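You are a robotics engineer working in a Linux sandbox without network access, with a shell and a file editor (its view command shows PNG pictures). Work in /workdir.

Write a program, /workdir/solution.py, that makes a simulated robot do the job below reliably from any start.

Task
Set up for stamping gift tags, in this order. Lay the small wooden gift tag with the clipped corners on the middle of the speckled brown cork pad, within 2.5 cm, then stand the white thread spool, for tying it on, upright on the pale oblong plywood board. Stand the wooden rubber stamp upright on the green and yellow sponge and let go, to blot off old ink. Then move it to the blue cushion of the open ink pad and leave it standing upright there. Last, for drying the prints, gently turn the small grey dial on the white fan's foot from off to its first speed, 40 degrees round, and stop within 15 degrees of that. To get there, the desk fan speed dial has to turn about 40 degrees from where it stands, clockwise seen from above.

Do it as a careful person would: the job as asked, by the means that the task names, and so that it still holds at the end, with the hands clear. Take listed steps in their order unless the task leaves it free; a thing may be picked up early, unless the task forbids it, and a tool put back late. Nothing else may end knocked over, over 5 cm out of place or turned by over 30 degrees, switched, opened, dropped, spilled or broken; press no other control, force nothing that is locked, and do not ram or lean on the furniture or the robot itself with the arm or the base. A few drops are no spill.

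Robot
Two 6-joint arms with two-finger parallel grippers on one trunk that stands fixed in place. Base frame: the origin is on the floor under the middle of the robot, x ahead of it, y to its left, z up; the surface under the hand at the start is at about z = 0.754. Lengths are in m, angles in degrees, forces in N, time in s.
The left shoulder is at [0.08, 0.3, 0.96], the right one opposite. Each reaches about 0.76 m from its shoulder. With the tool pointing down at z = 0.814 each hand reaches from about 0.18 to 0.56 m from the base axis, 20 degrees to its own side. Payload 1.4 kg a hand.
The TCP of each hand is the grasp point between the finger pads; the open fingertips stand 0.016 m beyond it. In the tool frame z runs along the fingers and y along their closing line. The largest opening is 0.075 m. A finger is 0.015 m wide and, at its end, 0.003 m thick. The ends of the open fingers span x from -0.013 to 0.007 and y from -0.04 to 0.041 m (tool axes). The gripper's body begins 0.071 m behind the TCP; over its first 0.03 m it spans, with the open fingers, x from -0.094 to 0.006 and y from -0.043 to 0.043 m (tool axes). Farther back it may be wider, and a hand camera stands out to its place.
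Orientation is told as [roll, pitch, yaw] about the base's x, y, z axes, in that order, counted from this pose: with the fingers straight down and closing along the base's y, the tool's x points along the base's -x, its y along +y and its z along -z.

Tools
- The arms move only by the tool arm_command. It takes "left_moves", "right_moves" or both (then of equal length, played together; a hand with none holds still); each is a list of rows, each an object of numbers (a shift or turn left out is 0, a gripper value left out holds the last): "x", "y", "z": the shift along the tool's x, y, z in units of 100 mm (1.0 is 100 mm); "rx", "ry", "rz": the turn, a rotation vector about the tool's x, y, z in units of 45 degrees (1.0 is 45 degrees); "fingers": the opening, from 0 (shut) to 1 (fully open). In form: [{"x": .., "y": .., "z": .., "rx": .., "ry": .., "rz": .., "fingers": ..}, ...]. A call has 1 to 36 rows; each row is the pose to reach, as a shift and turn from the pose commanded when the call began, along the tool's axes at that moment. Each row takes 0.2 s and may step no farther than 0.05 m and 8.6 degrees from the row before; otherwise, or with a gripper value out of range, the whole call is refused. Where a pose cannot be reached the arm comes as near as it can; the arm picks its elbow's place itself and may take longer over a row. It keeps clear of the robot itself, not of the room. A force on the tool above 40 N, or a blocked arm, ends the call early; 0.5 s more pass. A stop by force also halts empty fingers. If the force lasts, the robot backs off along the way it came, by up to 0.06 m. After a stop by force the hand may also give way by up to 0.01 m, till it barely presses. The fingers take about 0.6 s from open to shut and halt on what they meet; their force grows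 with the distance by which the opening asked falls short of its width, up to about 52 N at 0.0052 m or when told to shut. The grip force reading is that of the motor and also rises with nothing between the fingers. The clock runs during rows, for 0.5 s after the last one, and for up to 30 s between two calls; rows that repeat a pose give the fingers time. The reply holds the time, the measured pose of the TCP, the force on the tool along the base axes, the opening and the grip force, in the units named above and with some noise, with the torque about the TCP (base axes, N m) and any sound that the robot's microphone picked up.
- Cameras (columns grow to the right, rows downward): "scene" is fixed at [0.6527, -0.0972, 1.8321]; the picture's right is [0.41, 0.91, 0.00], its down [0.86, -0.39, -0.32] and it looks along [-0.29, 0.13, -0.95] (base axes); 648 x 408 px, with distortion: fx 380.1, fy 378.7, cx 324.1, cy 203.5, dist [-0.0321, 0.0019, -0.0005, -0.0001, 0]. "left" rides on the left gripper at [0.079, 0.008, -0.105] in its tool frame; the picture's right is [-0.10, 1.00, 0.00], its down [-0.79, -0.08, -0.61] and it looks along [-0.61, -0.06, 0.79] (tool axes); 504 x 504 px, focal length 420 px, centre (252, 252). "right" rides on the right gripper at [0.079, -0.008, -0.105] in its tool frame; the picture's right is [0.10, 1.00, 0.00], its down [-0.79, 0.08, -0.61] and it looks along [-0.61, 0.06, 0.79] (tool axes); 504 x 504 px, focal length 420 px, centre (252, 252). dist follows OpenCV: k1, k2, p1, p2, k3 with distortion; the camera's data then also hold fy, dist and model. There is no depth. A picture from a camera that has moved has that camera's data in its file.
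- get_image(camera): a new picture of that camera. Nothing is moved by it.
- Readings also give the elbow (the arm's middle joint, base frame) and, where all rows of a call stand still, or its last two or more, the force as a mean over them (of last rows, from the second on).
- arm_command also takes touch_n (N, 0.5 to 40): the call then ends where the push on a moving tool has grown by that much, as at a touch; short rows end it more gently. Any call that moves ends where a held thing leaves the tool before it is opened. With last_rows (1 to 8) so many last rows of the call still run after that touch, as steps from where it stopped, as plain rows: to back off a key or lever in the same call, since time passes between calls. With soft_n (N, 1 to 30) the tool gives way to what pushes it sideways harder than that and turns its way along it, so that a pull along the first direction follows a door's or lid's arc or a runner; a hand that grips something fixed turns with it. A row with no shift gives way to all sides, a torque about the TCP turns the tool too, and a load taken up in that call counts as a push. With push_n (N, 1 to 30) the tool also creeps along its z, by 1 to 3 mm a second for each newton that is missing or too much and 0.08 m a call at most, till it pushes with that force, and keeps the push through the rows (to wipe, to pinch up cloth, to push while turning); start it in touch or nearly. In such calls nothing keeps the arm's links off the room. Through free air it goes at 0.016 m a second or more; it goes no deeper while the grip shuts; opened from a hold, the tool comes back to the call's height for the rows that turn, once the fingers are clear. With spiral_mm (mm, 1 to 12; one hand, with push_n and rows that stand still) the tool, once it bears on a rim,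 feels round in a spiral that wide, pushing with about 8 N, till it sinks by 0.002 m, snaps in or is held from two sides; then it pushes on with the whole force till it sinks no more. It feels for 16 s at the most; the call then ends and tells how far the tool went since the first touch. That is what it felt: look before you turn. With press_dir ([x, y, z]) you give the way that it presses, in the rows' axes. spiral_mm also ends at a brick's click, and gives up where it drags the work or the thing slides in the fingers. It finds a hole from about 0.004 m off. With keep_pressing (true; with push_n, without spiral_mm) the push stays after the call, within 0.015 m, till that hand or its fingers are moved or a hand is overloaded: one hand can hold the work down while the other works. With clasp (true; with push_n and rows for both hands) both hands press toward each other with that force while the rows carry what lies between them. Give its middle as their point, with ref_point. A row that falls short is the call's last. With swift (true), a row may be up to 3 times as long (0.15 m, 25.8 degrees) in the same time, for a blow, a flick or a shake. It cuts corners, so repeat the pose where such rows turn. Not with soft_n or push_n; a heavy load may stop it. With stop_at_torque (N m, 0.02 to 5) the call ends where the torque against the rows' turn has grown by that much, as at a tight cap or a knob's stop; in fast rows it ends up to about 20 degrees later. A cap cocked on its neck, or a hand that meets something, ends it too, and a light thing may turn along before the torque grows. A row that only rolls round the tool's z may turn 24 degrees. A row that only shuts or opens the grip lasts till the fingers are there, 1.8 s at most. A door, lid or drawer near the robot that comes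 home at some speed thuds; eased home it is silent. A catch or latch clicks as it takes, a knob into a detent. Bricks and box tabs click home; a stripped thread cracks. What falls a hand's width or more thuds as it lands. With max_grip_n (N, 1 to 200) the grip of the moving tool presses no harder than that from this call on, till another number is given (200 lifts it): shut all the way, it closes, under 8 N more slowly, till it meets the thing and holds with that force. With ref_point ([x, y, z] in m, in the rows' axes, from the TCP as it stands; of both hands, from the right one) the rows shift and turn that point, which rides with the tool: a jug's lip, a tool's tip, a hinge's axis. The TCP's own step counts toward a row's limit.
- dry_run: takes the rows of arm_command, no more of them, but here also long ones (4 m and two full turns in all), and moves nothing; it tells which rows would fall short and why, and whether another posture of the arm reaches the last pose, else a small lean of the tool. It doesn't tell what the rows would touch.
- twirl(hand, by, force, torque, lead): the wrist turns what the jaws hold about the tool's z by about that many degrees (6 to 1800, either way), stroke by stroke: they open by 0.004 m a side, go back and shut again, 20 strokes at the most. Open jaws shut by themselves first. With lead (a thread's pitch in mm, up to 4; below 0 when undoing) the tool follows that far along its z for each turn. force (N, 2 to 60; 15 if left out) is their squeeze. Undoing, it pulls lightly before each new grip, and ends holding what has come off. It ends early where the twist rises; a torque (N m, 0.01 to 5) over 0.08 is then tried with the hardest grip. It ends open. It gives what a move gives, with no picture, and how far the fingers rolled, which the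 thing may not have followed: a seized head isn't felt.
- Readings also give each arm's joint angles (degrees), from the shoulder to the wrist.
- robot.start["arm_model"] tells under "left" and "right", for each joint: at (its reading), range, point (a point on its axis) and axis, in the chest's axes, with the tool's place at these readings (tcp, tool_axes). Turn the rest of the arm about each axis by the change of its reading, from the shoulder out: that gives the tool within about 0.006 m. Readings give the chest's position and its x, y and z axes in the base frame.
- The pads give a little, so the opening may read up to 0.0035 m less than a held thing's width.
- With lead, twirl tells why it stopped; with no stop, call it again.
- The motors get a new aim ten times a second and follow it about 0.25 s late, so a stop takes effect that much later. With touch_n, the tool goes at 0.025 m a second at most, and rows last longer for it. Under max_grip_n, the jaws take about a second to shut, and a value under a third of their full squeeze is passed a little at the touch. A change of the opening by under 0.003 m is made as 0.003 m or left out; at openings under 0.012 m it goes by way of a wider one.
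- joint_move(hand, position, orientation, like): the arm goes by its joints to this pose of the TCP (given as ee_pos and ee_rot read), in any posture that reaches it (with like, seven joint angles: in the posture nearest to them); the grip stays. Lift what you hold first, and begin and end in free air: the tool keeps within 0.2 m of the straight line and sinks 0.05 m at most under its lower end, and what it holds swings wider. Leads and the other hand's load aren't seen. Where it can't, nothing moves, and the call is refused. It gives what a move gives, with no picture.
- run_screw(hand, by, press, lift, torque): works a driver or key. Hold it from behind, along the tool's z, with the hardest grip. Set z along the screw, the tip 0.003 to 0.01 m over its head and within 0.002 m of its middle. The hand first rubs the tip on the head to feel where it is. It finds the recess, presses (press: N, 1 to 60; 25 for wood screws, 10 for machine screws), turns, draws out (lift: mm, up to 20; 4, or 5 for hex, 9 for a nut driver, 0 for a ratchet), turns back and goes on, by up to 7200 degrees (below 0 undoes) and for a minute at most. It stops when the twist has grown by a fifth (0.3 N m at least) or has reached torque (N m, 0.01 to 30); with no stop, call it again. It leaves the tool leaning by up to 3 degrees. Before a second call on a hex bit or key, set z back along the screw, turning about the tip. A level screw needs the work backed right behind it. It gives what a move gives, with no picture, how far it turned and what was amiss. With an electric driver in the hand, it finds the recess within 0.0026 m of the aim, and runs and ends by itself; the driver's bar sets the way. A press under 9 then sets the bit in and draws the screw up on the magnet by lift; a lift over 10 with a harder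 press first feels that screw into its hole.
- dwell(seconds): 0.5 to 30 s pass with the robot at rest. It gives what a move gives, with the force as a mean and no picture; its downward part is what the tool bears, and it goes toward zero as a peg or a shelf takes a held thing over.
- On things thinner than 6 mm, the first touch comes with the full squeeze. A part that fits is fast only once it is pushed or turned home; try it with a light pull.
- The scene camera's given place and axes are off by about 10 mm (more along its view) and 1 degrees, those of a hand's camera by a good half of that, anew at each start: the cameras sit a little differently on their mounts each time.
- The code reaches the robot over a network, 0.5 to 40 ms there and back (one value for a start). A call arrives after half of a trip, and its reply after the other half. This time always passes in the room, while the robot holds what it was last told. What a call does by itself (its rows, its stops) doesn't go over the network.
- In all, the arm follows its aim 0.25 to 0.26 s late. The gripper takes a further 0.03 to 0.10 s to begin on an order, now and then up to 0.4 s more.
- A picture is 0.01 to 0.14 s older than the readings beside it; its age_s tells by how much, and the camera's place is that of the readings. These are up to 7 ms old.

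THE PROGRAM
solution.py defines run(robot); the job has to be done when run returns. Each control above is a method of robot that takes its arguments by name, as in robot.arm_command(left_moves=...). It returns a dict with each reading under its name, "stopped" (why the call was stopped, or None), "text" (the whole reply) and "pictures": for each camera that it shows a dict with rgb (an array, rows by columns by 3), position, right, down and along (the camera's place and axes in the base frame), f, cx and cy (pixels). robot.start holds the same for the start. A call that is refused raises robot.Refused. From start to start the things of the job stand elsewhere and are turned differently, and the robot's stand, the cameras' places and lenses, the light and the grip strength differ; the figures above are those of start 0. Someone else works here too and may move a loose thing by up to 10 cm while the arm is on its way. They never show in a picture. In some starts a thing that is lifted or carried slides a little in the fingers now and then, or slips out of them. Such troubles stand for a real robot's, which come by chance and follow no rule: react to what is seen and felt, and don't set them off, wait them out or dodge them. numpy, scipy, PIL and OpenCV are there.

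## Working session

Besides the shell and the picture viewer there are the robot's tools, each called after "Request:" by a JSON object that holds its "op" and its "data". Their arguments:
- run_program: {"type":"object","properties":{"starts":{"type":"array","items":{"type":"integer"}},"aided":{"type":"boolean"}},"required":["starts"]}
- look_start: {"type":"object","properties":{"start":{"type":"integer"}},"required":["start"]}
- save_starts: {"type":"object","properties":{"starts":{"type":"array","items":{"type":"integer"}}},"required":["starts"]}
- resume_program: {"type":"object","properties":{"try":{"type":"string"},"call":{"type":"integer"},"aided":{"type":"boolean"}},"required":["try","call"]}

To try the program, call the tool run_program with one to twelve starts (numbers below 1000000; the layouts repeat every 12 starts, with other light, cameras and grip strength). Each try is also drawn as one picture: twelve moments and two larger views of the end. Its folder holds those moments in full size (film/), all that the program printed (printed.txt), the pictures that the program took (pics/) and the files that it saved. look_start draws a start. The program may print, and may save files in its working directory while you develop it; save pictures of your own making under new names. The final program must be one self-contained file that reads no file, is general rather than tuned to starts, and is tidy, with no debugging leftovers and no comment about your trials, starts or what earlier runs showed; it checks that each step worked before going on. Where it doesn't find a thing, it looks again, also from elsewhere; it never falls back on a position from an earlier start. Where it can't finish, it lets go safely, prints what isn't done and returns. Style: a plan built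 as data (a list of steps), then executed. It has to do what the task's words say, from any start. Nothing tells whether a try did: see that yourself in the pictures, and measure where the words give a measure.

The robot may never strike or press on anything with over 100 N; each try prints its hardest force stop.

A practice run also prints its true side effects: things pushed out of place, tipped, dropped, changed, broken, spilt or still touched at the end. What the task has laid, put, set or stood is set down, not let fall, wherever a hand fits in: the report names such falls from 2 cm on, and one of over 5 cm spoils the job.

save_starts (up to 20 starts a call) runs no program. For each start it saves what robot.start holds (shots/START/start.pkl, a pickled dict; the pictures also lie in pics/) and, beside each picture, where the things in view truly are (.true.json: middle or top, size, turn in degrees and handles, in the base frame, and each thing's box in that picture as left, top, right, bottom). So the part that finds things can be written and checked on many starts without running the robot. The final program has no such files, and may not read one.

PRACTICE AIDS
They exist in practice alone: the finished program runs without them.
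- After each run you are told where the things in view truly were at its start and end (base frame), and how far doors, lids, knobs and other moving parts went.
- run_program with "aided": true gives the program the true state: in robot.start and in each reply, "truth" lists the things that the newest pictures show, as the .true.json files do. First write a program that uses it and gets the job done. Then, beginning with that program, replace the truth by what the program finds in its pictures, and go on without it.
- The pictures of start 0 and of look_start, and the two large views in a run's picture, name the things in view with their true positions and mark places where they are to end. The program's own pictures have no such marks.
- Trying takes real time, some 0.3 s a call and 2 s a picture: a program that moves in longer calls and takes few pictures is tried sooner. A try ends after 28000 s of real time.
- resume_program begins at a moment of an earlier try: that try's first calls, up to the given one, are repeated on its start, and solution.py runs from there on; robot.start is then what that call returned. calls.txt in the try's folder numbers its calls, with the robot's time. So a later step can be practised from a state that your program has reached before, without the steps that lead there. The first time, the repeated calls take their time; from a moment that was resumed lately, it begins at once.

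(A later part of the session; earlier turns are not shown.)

```bash
cd /workdir && cat src/c_colours.py src/d_world.py
```

```text
# ---------------------------------------------------------------- pictures

def colour_masks(rgb):
    """The picture, balanced on the table's orange, and a mask for each material."""
    image = cv2.GaussianBlur(rgb.astype(np.float32), (0, 0), 0.8)
    glare = image[..., 0] > 245
    orange = (image[..., 1] < 0.5 * image[..., 0]) & (image[..., 0] > 110)
    if orange.mean() > 0.02:
        gain = np.array([220, 86, 58]) / np.median(image[orange], axis=0)
        image *= np.sqrt(gain * gain[0]).astype(np.float32)
    r, g, b = np.moveaxis(image + 1, 2, 0)
    green = (g > 1.15 * r) & (g > 1.1 * b)
    blue = (b > 1.25 * r) & (b > 1.12 * g) & (b > 80)
    dark = (np.maximum(r, np.maximum(g, b)) < 85) & ~green & ~blue
    table = ((g - 0.5 * b < 0.34 * r) | glare) & (g < 0.62 * r) & ~dark
    warm = ~table & ~dark & (g < 1.08 * r)
    wood = warm & (b < 0.86 * g)
    pale = wood & (g + b > 1.41 * r) & (r > 125)
    neutral = warm & ~wood & (b < 1.2 * r)
    grey = (neutral | dark) & (g < 0.72 * cv2.morphologyEx(g, cv2.MORPH_CLOSE, np.ones((1, 121), np.uint8)))
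    return image, {"table": table, "dark": dark, "wood": wood, "pale": pale, "tan": wood & ~pale, "green": green,
                   "blue": blue, "white": neutral & (r > 100), "grey": grey, "light": ~grey & ~dark}


@dataclass(eq=False)
class View:
    """One picture, with the readings that it was taken at."""
    camera: str
    lens: dict
    posture: np.ndarray = None
    reading: np.ndarray = None
    gap: float = 0.0
    seen: set = field(default_factory=set)

    def __post_init__(self):
        self.image, self.masks = colour_masks(self.lens["rgb"])
        self.hidden = np.zeros(self.image.shape[:2], np.uint8)
        self.focal = np.array([self.lens["f"], self.lens.get("fy", self.lens["f"])])
        self.middle = np.array([self.lens["cx"], self.lens["cy"]]) - 0.5
        self.radial = np.asarray(self.lens.get("dist", (0, 0)))[:2]

    def stretch(self, flat):
        r2 = np.minimum((flat ** 2).sum(axis=-1, keepdims=True), 2.0)
        return 1 + self.radial[0] * r2 + self.radial[1] * r2 ** 2

    def project(self, points):
        """Pixels of points that are given in the camera's frame."""
        flat = points[..., :2] / np.maximum(points[..., 2:], 0.01)
        return flat * self.stretch(flat) * self.focal + self.middle

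    def on_level(self, eye, pixels, height):
        """Where the pixels' rays from the camera pose `eye` come down to a height."""
        seen = flat = (np.asarray(pixels) - self.middle) / self.focal
        for _ in range(3):
            flat = seen / self.stretch(flat)
        rays = np.concatenate([flat, np.ones_like(flat[..., :1])], axis=-1) @ eye[:3, :3].T
        return eye[:3, 3] + rays * (height - eye[2, 3]) / np.minimum(rays[..., 2:], -1e-3)

    def paint(self, canvas, parts, scale=1.0, corner=(0, 0)):
        """Fills the outlines of convex parts that are given in the camera's frame."""
        for part in parts:
            pixels = (self.project(part) - corner + 0.5) * scale - 0.5
            cv2.fillConvexPoly(canvas, cv2.convexHull(np.int32(np.round(16 * pixels))), 1, shift=4)
        return canvas

    def shown(self, points):
        """Share of the points, given in the camera's frame, that lie in the picture and aren't masked."""
        columns, rows = np.int32(np.clip(self.project(points), -1, np.array(self.hidden.shape[::-1]))).T + 1
        clear = np.pad(self.hidden, 1, constant_values=1)[rows, columns].T == 0
        return np.mean(clear & (points[..., 2] > 0.04), axis=-1)

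    def evidence(self, thing):
        """+1 where a pixel has the thing's colour, -1 where it shows a backdrop, 0 where it tells nothing."""
        backdrop = np.any([self.masks[colour] for colour in ("table", *thing.backdrops)], axis=0)
        return np.where(self.hidden, 0, np.where(self.masks[thing.colour], 1, -1 * backdrop)).astype(np.float32)


def sample(image, pixels):
    return cv2.remap(image, pixels.astype(np.float32), None, cv2.INTER_LINEAR)


def match(view, evidence, thing, placed, reach):
    """Slides the thing's outline (`placed`: its pose in the camera's frame) up to `reach` pixels each way.

    Gives the best score (1 at most) and the pixel that the thing's middle then lies on."""
    parts = [apply(placed, part) for part in thing.parts]
    pixels = view.project(np.vstack(parts))
    extent = np.ptp(pixels, axis=0) + 1
    scale = min(1.0, 40 / np.sqrt(extent.prod()))
    corner, span = pixels.min(axis=0) - 5 / scale, np.int32(extent * scale) + 11
    inside = view.paint(np.zeros(span[::-1], np.uint8), parts, scale, corner)
    ring = cv2.dilate(inside, np.ones((9, 9), np.uint8)) - cv2.dilate(inside, np.ones((3, 3), np.uint8))
    weights = np.float32(inside / inside.sum() - ring / ring.sum()) / 2
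    steps = int(reach * scale) + 1
    patch = cv2.warpAffine(evidence, np.c_[np.eye(2) * scale, (0.5 - corner) * scale - 0.5 + steps],
                           tuple(span + 2 * steps))
    told = cv2.matchTemplate(np.abs(patch), np.abs(weights), cv2.TM_CCORR)
    scores = cv2.matchTemplate(patch, weights, cv2.TM_CCORR) / np.maximum(told, 0.3 + 0.6 * told)
    _, score, _, where = cv2.minMaxLoc(scores)
    return score, view.project(apply(placed, thing.middle)) + (np.array(where) - steps) / scale


def outline(view, thing, placed):
    """Points along the thing's outline: where they lie on the thing, their pixels and outward normals."""
    hulls = [(part, view.project(apply(placed, part))) for part in thing.parts]
    orders = [cv2.convexHull(np.float32(pixels), returnPoints=False)[:, 0] for _, pixels in hulls]
    found = []
    for (part, pixels), order in zip(hulls, orders):
        loop = np.r_[order, order[0]]
        sides = np.diff(pixels[loop], axis=0)
        run = np.r_[0, np.cumsum(norm(sides, axis=1))]
        stops = np.arange(1, run[-1], max(2.5, run[-1] / 110))
        side = np.searchsorted(run, stops) - 1
        points = np.column_stack([np.interp(stops, run, part[loop, k]) for k in range(3)])
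        at = view.project(apply(placed, points))
        normals = sides[side][:, ::-1] * [1, -1] / norm(sides[side], axis=1, keepdims=True)
        others = [np.float32(p[o]) for (_, p), o in zip(hulls, orders) if p is not pixels]
        free = [all(cv2.pointPolygonTest(other, tuple(spot), False) < 0 for other in others)
                for spot in at + 2.5 * normals]
        found.append(np.c_[points, at, normals][np.array(free, bool)])
    found = np.vstack(found)
    return found[:, :3], found[:, 3:5], found[:, 5:]


def edges(view, evidence, thing, placed, reach):
    """Seeks the thing's real edge within `reach` pixels of its expected outline.

    Gives points on the thing, the edge's pixels, its normals, and how many points could have been told."""
    points, pixels, normals = outline(view, thing, placed)
    steps = np.arange(-reach - 4, reach + 4.1, 0.5)
    lines = pixels[:, None] + steps[:, None] * normals[:, None]
    strips = np.lib.stride_tricks.sliding_window_view(sample(evidence, lines), 17, axis=1)
    inner, outer = strips[..., :7].mean(axis=2), strips[..., 10:].mean(axis=2)
    jump = inner - outer + 0.3 * (strips[..., 6] - strips[..., 10])
    best = np.argmax(jump - 0.4 * np.abs(steps[8:-8]) / reach, axis=1)
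    rows = np.arange(len(best))
    colours = np.lib.stride_tricks.sliding_window_view(sample(view.image, lines), 17, axis=1)[rows, best, :, 3:-3]
    contrast = colours[..., 0] - colours[..., -1]
    share = np.einsum("ncs,nc->ns", colours - colours[..., -1:], contrast) / (1 + (contrast ** 2).sum(axis=1))[:, None]
    shift = steps[best + 3] + 0.5 * (np.clip(share, 0, 1).sum(axis=1) - 0.5)
    good = (inner[rows, best] > 0.45) & (outer[rows, best] < -0.3)
    here = strips[:, strips.shape[1] // 2]
    telling = good | ((np.abs(here[:, :4]).mean(axis=1) > 0.7) & (np.abs(here[:, -4:]).mean(axis=1) > 0.7))
    return points[good], (pixels + shift[:, None] * normals)[good], normals[good], telling.sum(), len(points)


# ---------------------------------------------------------------- what is believed

HANDS = ("left", "right")
TABLE = 0.76
FINGERTIP = np.array([0.004, 0.0012, 0.016])    # the corner that the camera sees, from the pad's face
FINGER = [np.array([[x, y, z] for z, xs, thick in layers for x in xs for y in (0, thick)]) for layers in (
    ((.016, (-.008, .004), .003), (-.01, (-.028, .007), .009)),
    ((-.01, (-.028, .007), .009), (-.045, (-.056, .007), .02)),
    ((-.045, (-.056, .007), .02), (-.066, (-.098, .007), .029)))]


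def finger_parts(gap):
    return [(part + [0, gap / 2, 0]) * [1, side, 1] for side in (-1, 1) for part in FINGER]


class Belief:
    """Mean and covariance of named groups of unknowns (an iterated Kalman filter)."""

    def __init__(self):
        self.slots, self.mean, self.cov = {}, np.zeros(0), np.zeros((0, 0))

    def reset(self, name, mean, sigma):
        if name not in self.slots:
            self.slots[name] = np.arange(len(mean)) + len(self.mean)
            self.mean, self.cov = np.r_[self.mean, mean], np.pad(self.cov, (0, len(mean)))
        slot = self.slots[name]
        self.cov[slot], self.cov[:, slot] = 0, 0
        self.mean[slot], self.cov[slot, slot] = mean, np.square(sigma)

    def loosen(self, name, sigma):
        self.cov[self.slots[name], self.slots[name]] += np.square(sigma)

    def __getitem__(self, name):
        return self.mean[self.slots[name]]

    def copy(self):
        twin = Belief()
        twin.slots, twin.mean, twin.cov = dict(self.slots), self.mean.copy(), self.cov.copy()
        return twin

    def updated(self, names, misfit, sigma, guess=None):
        """The belief after a measurement, and how much of a surprise that was (chi squared)."""
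        slot = np.concatenate([self.slots[name] for name in names])
        prior, spread = self.mean[slot], self.cov[np.ix_(slot, slot)]
        stiffness, after = inv(spread), self.copy()
        if guess is not None:
            after.mean[slot] = guess.mean[slot]
        for _ in range(4):
            error = misfit(after) / sigma
            jacobian = np.empty((len(error), len(slot)))
            for column, index in enumerate(slot):
                after.mean[index] += 1e-6
                jacobian[:, column] = (misfit(after) / sigma - error) / 1e-6
                after.mean[index] -= 1e-6
            usual = max(3 * np.median(np.abs(error)), 1e-3)
            weighted = jacobian.T / (1 + (error / usual) ** 2 * (len(error) > 8))
            posterior = inv(stiffness + weighted @ jacobian)
            after.mean[slot] += posterior @ (stiffness @ (prior - after.mean[slot]) - weighted @ error)
        change, gain = after.mean[slot] - prior, self.cov[:, slot] @ stiffness
        after.mean = self.mean + gain @ change
        after.cov = self.cov + gain @ (posterior - spread) @ gain.T
        after.cov = (after.cov + after.cov.T) / 2
        return after, change @ stiffness @ change


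def resting(state):
    """Pose from x, y, height over the table, yaw, two leans and the spin about the thing's own axis."""
    lean = Rotation.from_euler("ZYX", state[3:6]).as_matrix()
    cos, sin = np.cos(state[6]), np.sin(state[6])
    return frame(state[:3], lean @ [[cos, -sin, 0], [sin, cos, 0], [0, 0, 1]])


def lens_pose(picture):
    axes = np.column_stack([picture["right"], picture["down"], picture["along"]])
    return frame(picture["position"], Rotation.from_matrix(axes).as_matrix())


def read_pose(reply, hand):
    return frame(reply[hand + "_ee_pos"]) @ turn("xyz", *reply[hand + "_ee_rot"]) @ turn("y", 180)


class World:
    """Where things are, and how the arms and cameras differ from their readings; every look refines both."""

    def __init__(self, start):
        self.chains = {hand: Chain(start, hand) for hand in HANDS}
        self.mounts = {hand: inv(read_pose(start, hand)) @ lens_pose(start["pictures"][hand]) for hand in HANDS}
        self.mounts["scene"] = lens_pose(start["pictures"]["scene"])
        self.known = set()
        self.belief = Belief()
        for thing in THINGS:
            self.belief.reset(thing, np.zeros(7), np.ones(7))
        self.belief.reset("blur", [0.0], [1.0])
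        self.belief.reset("play", np.zeros(6), np.ones(6))
        self.belief.reset("table", [TABLE], [0.003])
        self.belief.reset("scene", np.zeros(6), np.r_[0.012, 0.012, 0.025, [1.2 * DEG] * 3])
        for hand in HANDS:
            self.belief.reset(hand, np.zeros(6), np.r_[0.005, 0.005, 0.012, [0.7 * DEG] * 3])
            self.belief.reset(hand + " joints", np.zeros(6), np.array([1, 1, 1, 2.5, 2, 2]) * DEG)

    @property
    def table(self):
        return self.belief["table"][0]

    def tool(self, hand, posture, reading, belief=None):
        """The tool's true pose at a reading."""
        read, true = self.chains[hand].forward(np.array([posture, posture + (belief or self.belief)[hand + " joints"]]))
        return true @ inv(read) @ reading

    def eye(self, view, belief=None):
        belief = belief or self.belief
        mount = self.mounts[view.camera] @ twist(belief[view.camera])
        if view.camera == "scene":
            return mount
        return self.tool(view.camera, view.posture, view.reading, belief) @ twist(belief["play"]) @ mount

    def pose(self, thing, belief=None):
        belief = belief or self.belief
        return raised(resting(belief[thing]), belief["table"][0])

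    def place(self, thing):
        return apply(self.pose(thing), thing.middle)

    def expect(self, thing, pose):
        """Notes that a thing has been set down at about this pose."""
        axes = Rotation.from_matrix(pose[:3, :3])
        lying = pose[2, 2] < 0.8
        yaw, lean, spin = axes.as_euler("ZXZ") if lying else (heading(pose[:, 0]) * DEG, 0, 0)
        self.belief.reset(thing, [*pose[:3, 3] - self.table * UP, yaw, 0, lean, spin],
                          [0.01, 0.01, 0.001, 10 * DEG if thing.stances[int(lying)].period else 1e-3, 0.02, 0.02, 1e-3])
        self.known.add(thing)

    def placed(self, view, thing, belief=None):
        """The thing's pose in the camera's frame."""
        return inv(self.eye(view, belief)) @ self.pose(thing, belief)

    def support(self, thing, spot, margin=0.003):
        """The known thing that `thing` would rest on at a spot, or None for the table."""
        for other in (SPONGE, CORK, INK, BOARD):
            if thing in (TAG, SPOOL, STAMP) and other in self.known:
                if np.all(np.abs(apply(inv(self.pose(other)), spot)[:2]) < np.array(other.size[:2]) / 2 + margin):
                    return other
        return None

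    def level(self, support):
        """Height of a support's top over the table."""
        return 0.0 if support is None else self.belief[support][2] + support.size[2]

    def cores(self, view, evidence, thing, near, within):
        """Pixels in the thick of patches of the thing's colour that are about as broad as it would look there."""
        eye, height = self.eye(view), self.table + thing.stances[0].height + thing.middle[2]
        depth = cv2.distanceTransform(np.uint8(cv2.blur(evidence, (3, 3)) > 0.1), cv2.DIST_L2, 3)
        rows, columns = np.nonzero(depth)
        far = norm(view.on_level(eye, np.c_[columns, rows], height)[:, :2] - near[:2], axis=1) > within
        depth[rows[far], columns[far]] = 0
        for _ in range(60):
            _, radius, _, pixel = cv2.minMaxLoc(depth)
            if radius < 1.9:
                return
            expected = view.project(apply(inv(eye), thing.points - thing.middle + view.on_level(eye, pixel, height)))
            breadth, length = sorted(cv2.minAreaRect(np.float32(expected))[1])
            cv2.circle(depth, pixel, int(max(1.3 * radius, 0.3 * length)), 0, -1)
            if 0.15 * breadth < radius < 0.9 * breadth and length < 600:
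                yield np.array(pixel), length

    def candidates(self, view, thing, near, within, stances):
        """States in which the picture may show the thing, best first, as (score, stance, state)."""
        eye, evidence = self.eye(view), view.evidence(thing)

        def attempt(stance, yaw, level, pixel, reach):
            state = np.array([0, 0, level + stance.height, yaw * DEG, 0, stance.lean * DEG, stance.spin * DEG])
            offset = apply(resting(state), thing.middle) + self.table * UP
            state[:2] = (view.on_level(eye, pixel, offset[2]) - offset)[:2]
            score, pixel = match(view, evidence, thing, inv(eye) @ raised(resting(state), self.table), reach)
            state[:2] = (view.on_level(eye, pixel, offset[2]) - offset)[:2]
            return score, yaw, pixel, state

        found = []
        for core, length in self.cores(view, evidence, thing, near, within):
            under = [view.on_level(eye, core, self.table + rise) for rise in (0.01, 0.04, 0.08)]
            for support in {None, *(self.support(thing, spot, 0.02) for spot in under)}:
                for stance in stances:
                    yaw, pixel = 0, core
                    for turns, reach in ((range(0, 360, 20), 0.5), (range(-20, 21, 10), 0.2), ((-5, 0, 5), 0.1)):
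                        score, yaw, pixel, state = max(
                            (attempt(stance, yaw + by, self.level(support), pixel, reach * length)
                             for by in turns if abs(by) < max(stance.period, 1)), key=lambda tried: tried[0])
                    if score > 0.55 and self.support(thing, apply(resting(state), thing.middle)) is support and not any(
                            norm(state[:3] - other[:3]) < 0.005 and stance == how for _, how, other in found):
                        found.append((score, stance, state))
        return sorted(found, key=lambda tried: -tried[0])

    def measure(self, view, thing, before, pixel=None):
        """Fits the thing's outline, from a belief and, if given, the pixel of its middle. Gives (quality, belief)."""
        evidence = view.evidence(thing)
        unknowns = [view.camera, "table", "blur", thing] + [view.camera + " joints", "play"] * (view.camera in HANDS)
        per_mm = 0.001 * view.focal[0] / norm(self.placed(view, thing, before)[:3, 3])
        before.reset("blur", [0.0], [0.3 + 0.1 * per_mm])
        after = before

        def seen(belief, points):
            return view.project(apply(self.placed(view, thing, belief), points))

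        if pixel is not None:
            after, _ = before.updated(unknowns, lambda belief: seen(belief, thing.middle) - pixel, 1 + per_mm)
        for reach in (round(2 + 3 * per_mm), round(2 + per_mm), 2):
            points, pixels, normals, telling, total = edges(view, evidence, thing, self.placed(view, thing, after), reach)
            if len(points) < max(8, 0.35 * total):
                return 0.0, before

            def misfit(belief):
                return ((seen(belief, points) - pixels) * normals).sum(axis=1) + belief["blur"]

            sigma = (0.4 + 0.15 * per_mm) * np.sqrt(max(1, len(points) / 14))
            after, surprise = before.updated(unknowns, misfit, sigma, after)
        inliers = (np.abs(misfit(after)) < 0.7 + 0.5 * per_mm).sum()
        return inliers / max(telling, 0.55 * total) - max(0, surprise - 12) / 50, after

    def confirm(self, view, thing, shown=0.4):
        """Says whether the picture shows a known thing where it was, and learns from it if so."""
        if thing not in self.known or view.shown(apply(self.placed(view, thing), thing.points)) < shown:
            return False
        score, pixel = match(view, view.evidence(thing), thing, self.placed(view, thing), 0.1 * view.focal[0])
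        quality, after = self.measure(view, thing, self.belief.copy(), pixel) if score > 0.5 else (0.0, None)
        if quality > 0.7:
            self.belief = after
            view.seen.add(thing)
        return quality > 0.7

    def seek(self, view, thing, near, within, stances=None):
        """Says whether the picture shows the thing within some distance of a spot, and puts it there if so."""
        best, chosen = 0.0, None
        for score, stance, state in self.candidates(view, thing, near, within, stances or thing.stances[:1])[:4]:
            give = thing.give if state[2] - stance.height < 0.002 else 0.002
            lean = give / thing.size[0]
            before = self.belief.copy()
            before.reset(thing, state, [0.05, 0.05, give, 1.0 if stance.period else 1e-3,
                                        lean, lean + 0.05 * bool(stance.lean), 1e-3])
            quality, after = self.measure(view, thing, before)
            if quality > 0.6 and score + quality > best:
                best, chosen = score + quality, after
        if chosen is not None:
            self.belief = chosen
            self.known.add(thing)
            view.seen.add(thing)
        return chosen is not None

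    def vacant(self, view, thing):
        """Whether the picture shows that a known thing is no longer where it was."""
        inside = view.paint(np.zeros_like(view.hidden), [apply(self.placed(view, thing), part) for part in thing.parts])
        evidence = view.evidence(thing)[inside > 0]
        return evidence.sum() < -0.2 * len(evidence)

    def admit(self, view, load=()):
        """Takes in a new picture: allows for the arm's play, finds the fingertips, masks them and their load."""
        if view.camera == "scene":
            return
        self.belief.reset("play", np.zeros(6), np.r_[[0.0005] * 3, [0.15 * DEG] * 3])
        self.belief.loosen(view.camera + " joints", 0.06 * DEG)
        corners = np.array([(FINGERTIP + [0, view.gap / 2, 0]) * [1, side, 1] for side in (-1, 1)])

        def in_camera(points, belief):
            return apply(inv(self.mounts[view.camera] @ twist(belief[view.camera])), points)

        tips = [fingertip(view, pixel) for pixel in view.project(in_camera(corners, self.belief))]
        if view.gap > 0.07 and all(tip is not None for tip in tips):
            after, surprise = self.belief.updated(
                [view.camera], lambda belief: (view.project(in_camera(corners, belief)) - tips).ravel(), 1.0)
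            if surprise < 25:
                self.belief = after
        view.paint(view.hidden, [in_camera(part, self.belief) for part in finger_parts(view.gap)])
        view.hidden = cv2.dilate(view.hidden, np.ones((7, 7), np.uint8))
        covered = view.paint(np.zeros_like(view.hidden), [in_camera(part, self.belief) for part in load])
        view.hidden |= cv2.dilate(covered, np.ones((31, 31), np.uint8))


def fingertip(view, expected):
    """Pixel of a fingertip that stands clear against the table near where it is expected, or None."""
    column, row = np.int32(expected) - 45
    window = np.s_[row:row + 110, column:column + 90]
    count, labels = cv2.connectedComponents(np.uint8(view.image[window][..., 0] < 125))
    label = np.bincount(labels[-1], minlength=2)[1:].argmax() + 1
    finger = labels == label
    top = np.argmax(finger.sum(axis=1) >= 3)
    widths = finger.sum(axis=1)
    if count < 2 or not 5 < top < 85 or not 4 <= widths[top + 3] <= 16 or not 13 <= widths[top + 20] <= 36:
        return None
    middle = np.nonzero(finger[top + 1:top + 4])[1].mean()
    red = view.image[window][top - 4:top + 4, max(0, round(middle) - 1):round(middle) + 2, 0].mean(axis=1)
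    edge = top - 4.5 + np.clip((red - red[-1]) / (red[0] - red[-1] + 1e-6), 0, 1).sum()
    return np.array([column + middle, row + edge])
```

```bash
cd /workdir && cat src/e_space.py src/f_arm.py src/g_eyes.py
```

```text
# ---------------------------------------------------------------- room to move

OPENING = 0.075
TIP_BALLS = [(.002, .014, .002), (-.006, .014, .002)]      # x, z, radius
FINGER_BALLS = [(.002, 0, .004), (-.016, 0, .004), (0, -.02, .007), (-.03, -.02, .007), (-.003, -.045, .01),
                (-.048, -.047, .01), (-.007, -.07, .013), (-.046, -.07, .013), (-.086, -.073, .012)]
BODY_BALLS = [*((x, y, -.086, .016) for x in (-.081, -.044, -.009) for y in (-.028, 0, .028)),
              (-.044, 0, -.13, .036), (-.044, 0, -.185, .04), (-.095, 0, -.185, .038), (-.044, 0, -.25, .05),
              (.02, 0, -.125, .016), (.055, 0, -.125, .013), (.092, 0, -.122, .015)]


def hand_balls(gap=OPENING, tips=True):
    """Balls (x, y, z, radius) that fill the hand, in the tool's frame."""
    return np.array(BODY_BALLS + [(x, side * (gap / 2 + radius), z, radius) for side in (-1, 1)
                                  for x, z, radius in FINGER_BALLS + TIP_BALLS * tips])


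def load_balls(thing, grip):
    """The corners and edges of a held thing, in the tool's frame."""
    steps = (-0.5, 0, 0.5)
    points = np.array([(x, y, z) for x in steps for y in steps for z in (0, 1)]) * thing.size
    return np.c_[apply(inv(grip), points), np.zeros(len(points))]


def box_distance(points, half):
    beyond = np.abs(points) - half
    return norm(np.maximum(beyond, 0), axis=-1) + np.minimum(beyond.max(axis=-1), 0)


class Space:
    """Distances to what a hand could hit: known things, and clutter wherever no picture showed bare table."""
    CELL, CORNER, CELLS, CLUTTER = 0.01, np.array([0.05, -0.75, 0.005]), (95, 150, 22), 11

    def __init__(self, world):
        self.world, self.sights, self.field = world, [], None

    def note(self, view):
        """Keeps a picture's word on where nothing stands: bare table, and the known things that it shows."""
        bare = np.uint8(view.masks["table"])
        for thing in view.seen - {DIAL}:
            placed = self.world.placed(view, thing)
            if view.camera == "scene":
                view.paint(bare, [apply(placed, slab(thing.size[0] + 0.02, thing.size[1] + 0.02, 0, thing.size[2]))])
            elif thing.size[2] < 0.04:
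                bare |= cv2.dilate(view.paint(np.zeros_like(bare), [apply(placed, thing.points)]), np.ones((7, 7)))
        bare = cv2.morphologyEx(bare, cv2.MORPH_CLOSE, np.ones((3, 3))) & (view.hidden == 0)
        self.sights = [*self.sights[-60:], (view, cv2.distanceTransform(np.pad(bare, 1), cv2.DIST_L2, 3))]
        self.field = None

    def carve(self):
        cells = np.indices((*self.CELLS[:2], self.CLUTTER)).reshape(3, -1).T
        for view, bare in self.sights:
            points = apply(inv(self.world.eye(view)), cells * self.CELL + self.CORNER + self.world.table * UP)
            columns, rows = np.int32(np.clip(view.project(points) + 1.5, 0, np.array(bare.shape[::-1]) - 1)).T
            cells = cells[bare[rows, columns] * points[:, 2] < 0.008 * view.focal[0]]
        free = np.ones(self.CELLS, bool)
        free[tuple(cells.T)] = False
        self.field = ndimage.distance_transform_edt(free) * self.CELL

    def from_clutter(self, points):
        if self.field is None:
            self.carve()
        cells = (points - self.CORNER - self.world.table * UP) / self.CELL
        return ndimage.map_coordinates(self.field, np.moveaxis(cells, -1, 0), order=1, mode="nearest")

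    def from_solids(self, points, ignore=()):
        """Distance from the table, the robot's stand, the things of the job and the fan's cage and foot."""
        world = self.world
        stand = world.chains["left"].base
        distances = [points[..., 2] - world.table,
                     box_distance(points - [stand[0] - 0.1, 0, 0], [0.175, stand[1] + 0.15, world.table + 0.14])]
        for thing in world.known - {FOOT, DIAL, *ignore}:
            half = np.array(thing.size) / 2
            distances.append(box_distance(apply(inv(world.pose(thing)), points) - half[2] * UP, half))
        if {FOOT, DIAL} <= world.known:
            dial, foot = world.place(DIAL), world.place(FOOT)
            fan = frame([*dial[:2], world.table + 0.265]) @ turn("z", heading(foot - dial))
            local = apply(inv(fan), points)
            around = np.stack([local[..., 0] - 0.065, norm(local[..., 1:], axis=-1)], axis=-1)
            distances.append(box_distance(around, [0.03, 0.084]) - 0.05)
            around = np.stack([norm((points - foot)[..., :2], axis=-1), points[..., 2] - world.table], axis=-1)
            distances.append(box_distance(around, [FOOT.size[0] / 2, 0.02]))
        return np.min(distances, axis=0)

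    def risk(self, poses, balls, ignore=(), margin=0.02):
        """For each tool pose: 0 if the balls keep the margin, about 1 where they graze, far more where they hit."""
        points = apply(poses, balls[:, :3])
        solid = (self.from_solids(points, ignore) - balls[:, 3]).min(axis=-1)
        clutter = np.maximum(0, 1 - (self.from_clutter(points) - balls[:, 3]) / margin) ** 2
        return (np.maximum(0, 1 - solid / margin) ** 2 + np.maximum(0, -solid) * 2000
                + clutter.max(axis=-1) + 0.1 * clutter.sum(axis=-1))


# ---------------------------------------------------------------- moving an arm

HOVER = 0.035


class Setback(Exception):
    """Something didn't go as planned; the step looks again and starts over."""


class Arm:
    """One arm, steered by where its tool truly is."""

    def __init__(self, robot, world, space, hand):
        self.robot, self.world, self.space, self.hand = robot, world, space, hand
        self.chain = world.chains[hand]
        self.held = self.grip = None
        self.shunned = []
        self.read(robot.start)

    def read(self, reply):
        self.posture = np.radians(reply[self.hand + "_joint angles"])[self.chain.joints]
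        self.reading = read_pose(reply, self.hand)
        self.gap = reply[self.hand + "_finger_gap"]
        self.force = np.array(reply[self.hand + "_wrist_force"])
        self.stopped = reply.get("stopped")

    @property
    def offsets(self):
        return self.world.belief[self.hand + " joints"]

    @property
    def pose(self):
        return self.world.tool(self.hand, self.posture, self.reading)

    @property
    def balls(self):
        hand = hand_balls(self.gap)
        return hand if self.held is None else np.vstack([hand, load_balls(self.held, self.grip)])

    def solve(self, poses):
        """Postures for true poses, and how many degrees their readings stay from the joints' ends."""
        postures, room = self.chain.inverse(poses)
        read = postures - self.offsets
        return postures, np.minimum(room, np.minimum(read - self.chain.low, self.chain.high - read).min(axis=1) / DEG)

    def effort(self, poses, ignore=(), hover=HOVER):
        """How awkward it is to work at each of the poses, coming from above; infinite where it can't be done."""
        flat, balls = poses.reshape(-1, 4, 4), hand_balls()
        lowest = (flat[:, 2, :3] @ balls[:, :3].T + flat[:, 2, 3:] - balls[:, 3]).min(axis=1)
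        near = norm(flat[:, :2, 3] - self.chain.base[:2], axis=1) < 0.78
        level = (np.abs(flat[:, 2, 1]) < 0.09) & (flat[:, 2, 2] < -0.2)
        fit = np.nonzero(near & level & (lowest > self.world.table - 0.002))[0]
        costs = np.full(len(flat), np.inf)
        if len(fit):
            _, first, copies = np.unique(flat[fit].round(4).reshape(-1, 16), axis=0, return_index=True, return_inverse=True)
            work = flat[fit[first]]
            above = raised(work, hover)
            above[:, :2, 3] += 0.015 * (work[:, :2, 3] - self.chain.base[:2])
            room = np.minimum(self.solve(work)[1], self.solve(above)[1])
            balls = hand_balls(tips=False)
            cost = (self.space.risk(work, balls, ignore) + 0.5 * self.space.risk(above, balls, ignore)
                    + np.maximum(0, 1 - room / 15) ** 2 + 0.5 * (1 + work[:, 2, 2]))
            for pose in self.shunned:
                cost += 0.5 * (norm((work - pose)[:, :3, 3], axis=1) < 0.08) * (angle_between(work, pose) < 18)
            costs[fit] = np.where((room > 2) & (cost < 8), cost, np.inf)[copies.ravel()]
        return costs.reshape(poses.shape[:-2])

    def send(self, rows, **options):
        self.read(self.robot.arm_command(**{self.hand + "_moves": rows}, **options))
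        if self.held and abs(self.gap - self.held.hold[1]) > 0.012:
            self.held, lost = None, self.held
            raise Setback(f"the {lost.name} left the fingers")

    def follow(self, postures, pace=0.03, **options):
        """Runs through postures at `pace` metres a row, easing in and out. Ends early at a stop."""
        postures = np.vstack([self.posture + self.offsets, postures])
        dense = np.vstack([np.linspace(a, b, 8, endpoint=False) for a, b in zip(postures, postures[1:])] + [postures[-1:]])
        poses = self.chain.forward(dense)
        steps = inv(poses[:-1]) @ poses[1:]
        effort = np.maximum(norm(steps[:, :3, 3], axis=1) / pace, Rotation.from_matrix(steps[:, :3, :3]).magnitude() / DEG / 5.5)
        run = np.r_[0, np.cumsum(effort + 1e-9)]
        stride = np.r_[0.5, np.ones(int(run[-1])), 0.5, 0]
        stops = np.cumsum(stride) / stride.sum() * run[-1]
        readings = self.chain.forward(np.column_stack([np.interp(stops, run, joint) for joint in dense.T]) - self.offsets)
        for part in np.array_split(readings, 1 + len(readings) // 36):
            rows = [untwist(step) * ([10] * 3 + [4 / np.pi] * 3) for step in inv(self.reading) @ part]
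            self.send([dict(zip(("x", "y", "z", "rx", "ry", "rz"), row.tolist())) for row in rows], **options)
            if self.stopped:
                return

    def line(self, goal, pace=0.02, **options):
        """Moves the tool straight to a pose."""
        step = untwist(inv(self.pose) @ goal)
        shares = np.linspace(0, 1, 2 + int(norm(step[:3]) / 0.02))[1:]
        postures, _ = self.solve(np.array([self.pose @ twist(share * step) for share in shares]))
        self.follow(postures, pace, **options)

    def miss(self, goal):
        """How far the tool is from a pose, counting a degree as two millimetres."""
        step = untwist(inv(self.pose) @ goal)
        return max(norm(step[:3]), 0.002 * norm(step[3:]) / DEG)

    def settle(self, goal, within=0.0012):
        """Makes up for what the soft joints have left of the way to a pose."""
        for _ in range(3):
            if self.miss(goal) < within or self.stopped:
                break
            self.line(goal)

    def touch_down(self, goal):
        """Lowers the tool till it bears lightly on what it should meet at about this pose."""
        self.settle(raised(goal, 0.012), 0.002)
        free, stalled = self.force[2], 0
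        for _ in range(12):
            height = self.pose[2, 3] - goal[2, 3]
            if height < -0.012:
                break
            self.line(raised(goal, height - 0.004))
            sunk = height - self.pose[2, 3] + goal[2, 3]
            stalled = stalled + 1 if sunk < 0.0015 else 0
            log("touch", round(height * 1000, 1), round(sunk * 1000, 1), self.force)
            if stalled >= (2 if height < 0.005 else 4) or (stalled and self.force[2] > free + 8):
                return
        raise Setback(f"the {self.hand} hand felt nothing where it was to set down")

    def route(self, goal):
        """Postures on the lowest, shortest way to a pose that keeps clear of things."""
        start = self.pose
        ends, _ = self.solve(goal)
        first, last = self.posture + self.offsets, ends[0]
        middle = self.chain.forward((first + last) / 2)
        across = np.cross(UP, goal[:3, 3] - start[:3, 3])
        across /= max(norm(across), 0.1)
        routes = [(0.0, np.array([first, last]))]
        for rise in (-0.02, 0.01, 0.04, 0.07, 0.1, 0.14):
            level = max(start[2, 3], goal[2, 3]) + rise
            for side in (0, 0.05, -0.05, 0.1, -0.1, 0.16, -0.16):
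                vias = [raised(pose, max(0, level - pose[2, 3])) for pose in (start, frame(side * across) @ middle, goal)]
                routes.append((0.05 + 3 * (rise + 0.02) + abs(side), np.array(vias)))
        vias, room = self.solve(np.concatenate([poses for _, poses in routes[1:]]))
        best = []
        for index, (cost, _) in enumerate(routes):
            chosen = slice(max(0, 3 * index - 3), 3 * index)
            postures = np.vstack([first, vias[chosen][room[chosen] > 0], last])
            dense = np.vstack([np.linspace(a, b, 12 if index else 40) for a, b in zip(postures, postures[1:])])
            poses = self.chain.forward(dense)
            lengths = norm(np.gradient(apply(poses, np.array([-0.02, 0, -0.05])), axis=0), axis=1)
            best.append((cost + 40 * self.space.risk(poses, self.balls) @ lengths, index, postures[1:]))
        return min(best)[2]

    def travel(self, goal, within=0.0012):
        """Brings the tool to a pose in free air."""
        if self.miss(goal) > within:
            self.follow(self.route(goal), 0.02 if self.held else 0.03)
            self.settle(goal, within)
            if self.stopped or self.miss(goal) > 0.015:
                self.shunned.append(goal)
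                raise Setback(f"the {self.hand} hand was held up on its way ({self.stopped or 'it fell short'})")

    def fingers(self, gap, force=200):
        """Opens or shuts the fingers where they are."""
        self.send([{"fingers": gap / OPENING}] * 3, max_grip_n=force)

    def park(self):
        side = np.sign(self.chain.base[1])
        self.travel(aim([*(self.chain.base[:2] + [0.19, 0.25 * side]), TABLE + 0.19], 50 * side), 0.012)


# ---------------------------------------------------------------- looking

LOOSE = (CORK, BOARD, SPONGE, INK, TAG, SPOOL, STAMP)      # what others can rest on comes first
WORKPLACE = np.array([0.45, 0.05]), 0.48                    # middle and radius
SWEEP = [("right", 20, 12), ("left", -20, 12), ("right", 55, 5), ("left", 15, 5), ("left", -55, 5), ("right", -5, 5),
         ("right", 40, -25), ("left", -35, -25), ("right", 0, -25), ("left", 10, -25)]      # hand, azimuth, tilt


class Eyes:
    """Takes the pictures, and puts the cameras where they can see."""

    def __init__(self, robot, world, space, arms):
        self.robot, self.world, self.space, self.arms = robot, world, space, arms

    def use(self, arm):
        """Makes room for one arm, or with None for the scene camera."""
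        for other in self.arms.values():
            if other is not arm and not other.held:
                other.park()

    def snap(self, camera, wanted=(), near=None, within=0.14):
        """Takes a picture and seeks the wanted things in it; others that show serve as landmarks."""
        world, arm = self.world, self.arms.get(camera)
        lens = self.robot.get_image(camera=camera)["pictures"][camera]
        if arm is None:
            view = View(camera, lens)
        else:
            view = View(camera, lens, arm.posture, lens_pose(lens) @ inv(world.mounts[camera]), arm.gap)
            world.admit(view, [apply(inv(arm.grip), part) for part in arm.held.parts] if arm.held else ())
        for thing in (*LOOSE, FOOT, DIAL):
            world.confirm(view, thing, 0.35 if thing in wanted else 0.85)
        for thing in wanted:
            if thing not in view.seen and (near is not None or thing in world.known):
                world.seek(view, thing, world.place(thing) if near is None else near, within, thing.stances)
            if thing in world.known - view.seen and world.vacant(view, thing):
                world.known.remove(thing)
        self.space.note(view)
        log("snap", view, wanted)
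        return view

    def overview(self):
        self.use(None)
        held = {arm.held for arm in self.arms.values()}
        return self.snap("scene", [thing for thing in LOOSE if thing not in held], *WORKPLACE)

    def find(self, thing):
        """Unless it is known where a thing is, seeks it from above, and then with the hands all over the table."""
        if thing not in self.world.known and thing in LOOSE:
            self.overview()
        for hand, azimuth, tilt in SWEEP:
            if thing in self.world.known:
                return
            arm = self.arms[hand]
            self.use(arm)
            arm.travel(frame([*arm.chain.base[:2], TABLE + 0.22]) @ turn("z", azimuth) @ aim([0.33, 0, 0], 0, tilt), 0.01)
            self.snap(hand, [thing], *WORKPLACE)
        if thing not in self.world.known:
            raise Setback(f"the {thing.name} is nowhere to be seen")

    def viewpoint(self, arm, thing, like, avoid):
        """A tool pose, if may be turned like another, that has a thing in plain view beyond the fingertips."""
        spot, ray = self.world.place(thing), apply(self.world.mounts[arm.hand], np.outer([0, 1], [0, -0.24, 0.97]))
        radial = heading(spot - arm.chain.base)
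        turns = np.array([aim([0, 0, 0], radial + azimuth, tilt)
                          for azimuth in range(-100, 101, 10) for tilt in range(-10, 51, 10)])
        ranges = max(0.19, thing.size[0] + 0.1) + np.array([0, 0.03, 0.07, 0.12, 0.18])
        poses = np.array([frame(spot) @ turns @ frame(-ray[0] - far * (ray[1] - ray[0])) for far in ranges])
        lenses = apply(poses, ray[0])
        sight = np.array([spot + share * (lenses - spot) for share in np.arange(0.25, 1, 0.08)])
        blocked = np.minimum(self.space.from_solids(sight, [thing]), self.space.from_clutter(sight)) < 0.012
        costs = arm.effort(poses, hover=0) + 3 * ranges[:, None] + 0.1 * blocked.sum(axis=0)
        if like is not None:
            costs += 0.004 * angle_between(poses, like)
        for pose in avoid:
            costs += 0.03 * np.maximum(0, 30 - angle_between(poses, pose))
        if not np.isfinite(costs.min()):
            raise Setback(f"the {arm.hand} hand can't get a look at the {thing.name}")
        return poses[np.unravel_index(costs.argmin(), costs.shape)]

    def inspect(self, arm, thing, like=None, looks=1):
        """Measures a thing from close by, with the hand that is to work on it."""
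        self.use(arm)
        tried = []
        for _ in range(looks + 3):
            self.find(thing)
            self.use(arm)
            expected = self.world.place(thing)
            pose = self.viewpoint(arm, thing, like, tried)
            arm.travel(pose, 0.004)
            seen = thing in self.snap(arm.hand, [thing]).seen
            if seen and norm(self.world.place(thing) - expected) > 0.035:
                continue
            tried.append(pose)
            looks -= seen
            if not looks:
                return
        self.world.known.discard(thing)
        raise Setback(f"the {thing.name} doesn't show from close by")

    def glance(self, arm, thing, hover):
        """With a load in the hand, gets a look past it at a thing that lies under the pose `hover`."""
        view = self.snap(arm.hand, [thing])
        if thing in self.world.known:
            steps = np.arange(-0.18, 0.19, 0.03)
            poses = np.array([frame([x, y, z]) @ hover for x in steps for y in steps for z in (0, 0.03, 0.06)])
            shown = view.shown(apply(inv(poses @ self.world.mounts[arm.hand]) @ self.world.pose(thing), thing.points))
            detour = norm((poses - hover)[:, :3, 3] * [1, 1, 3], axis=1) + norm((poses - arm.pose)[:, :3, 3], axis=1) / 2
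            costs = arm.effort(poses, hover=0) + self.space.risk(poses, arm.balls) + 3 * detour - 2 * shown
            arm.travel(poses[costs.argmin()], 0.006)
            self.snap(arm.hand, [thing])
```

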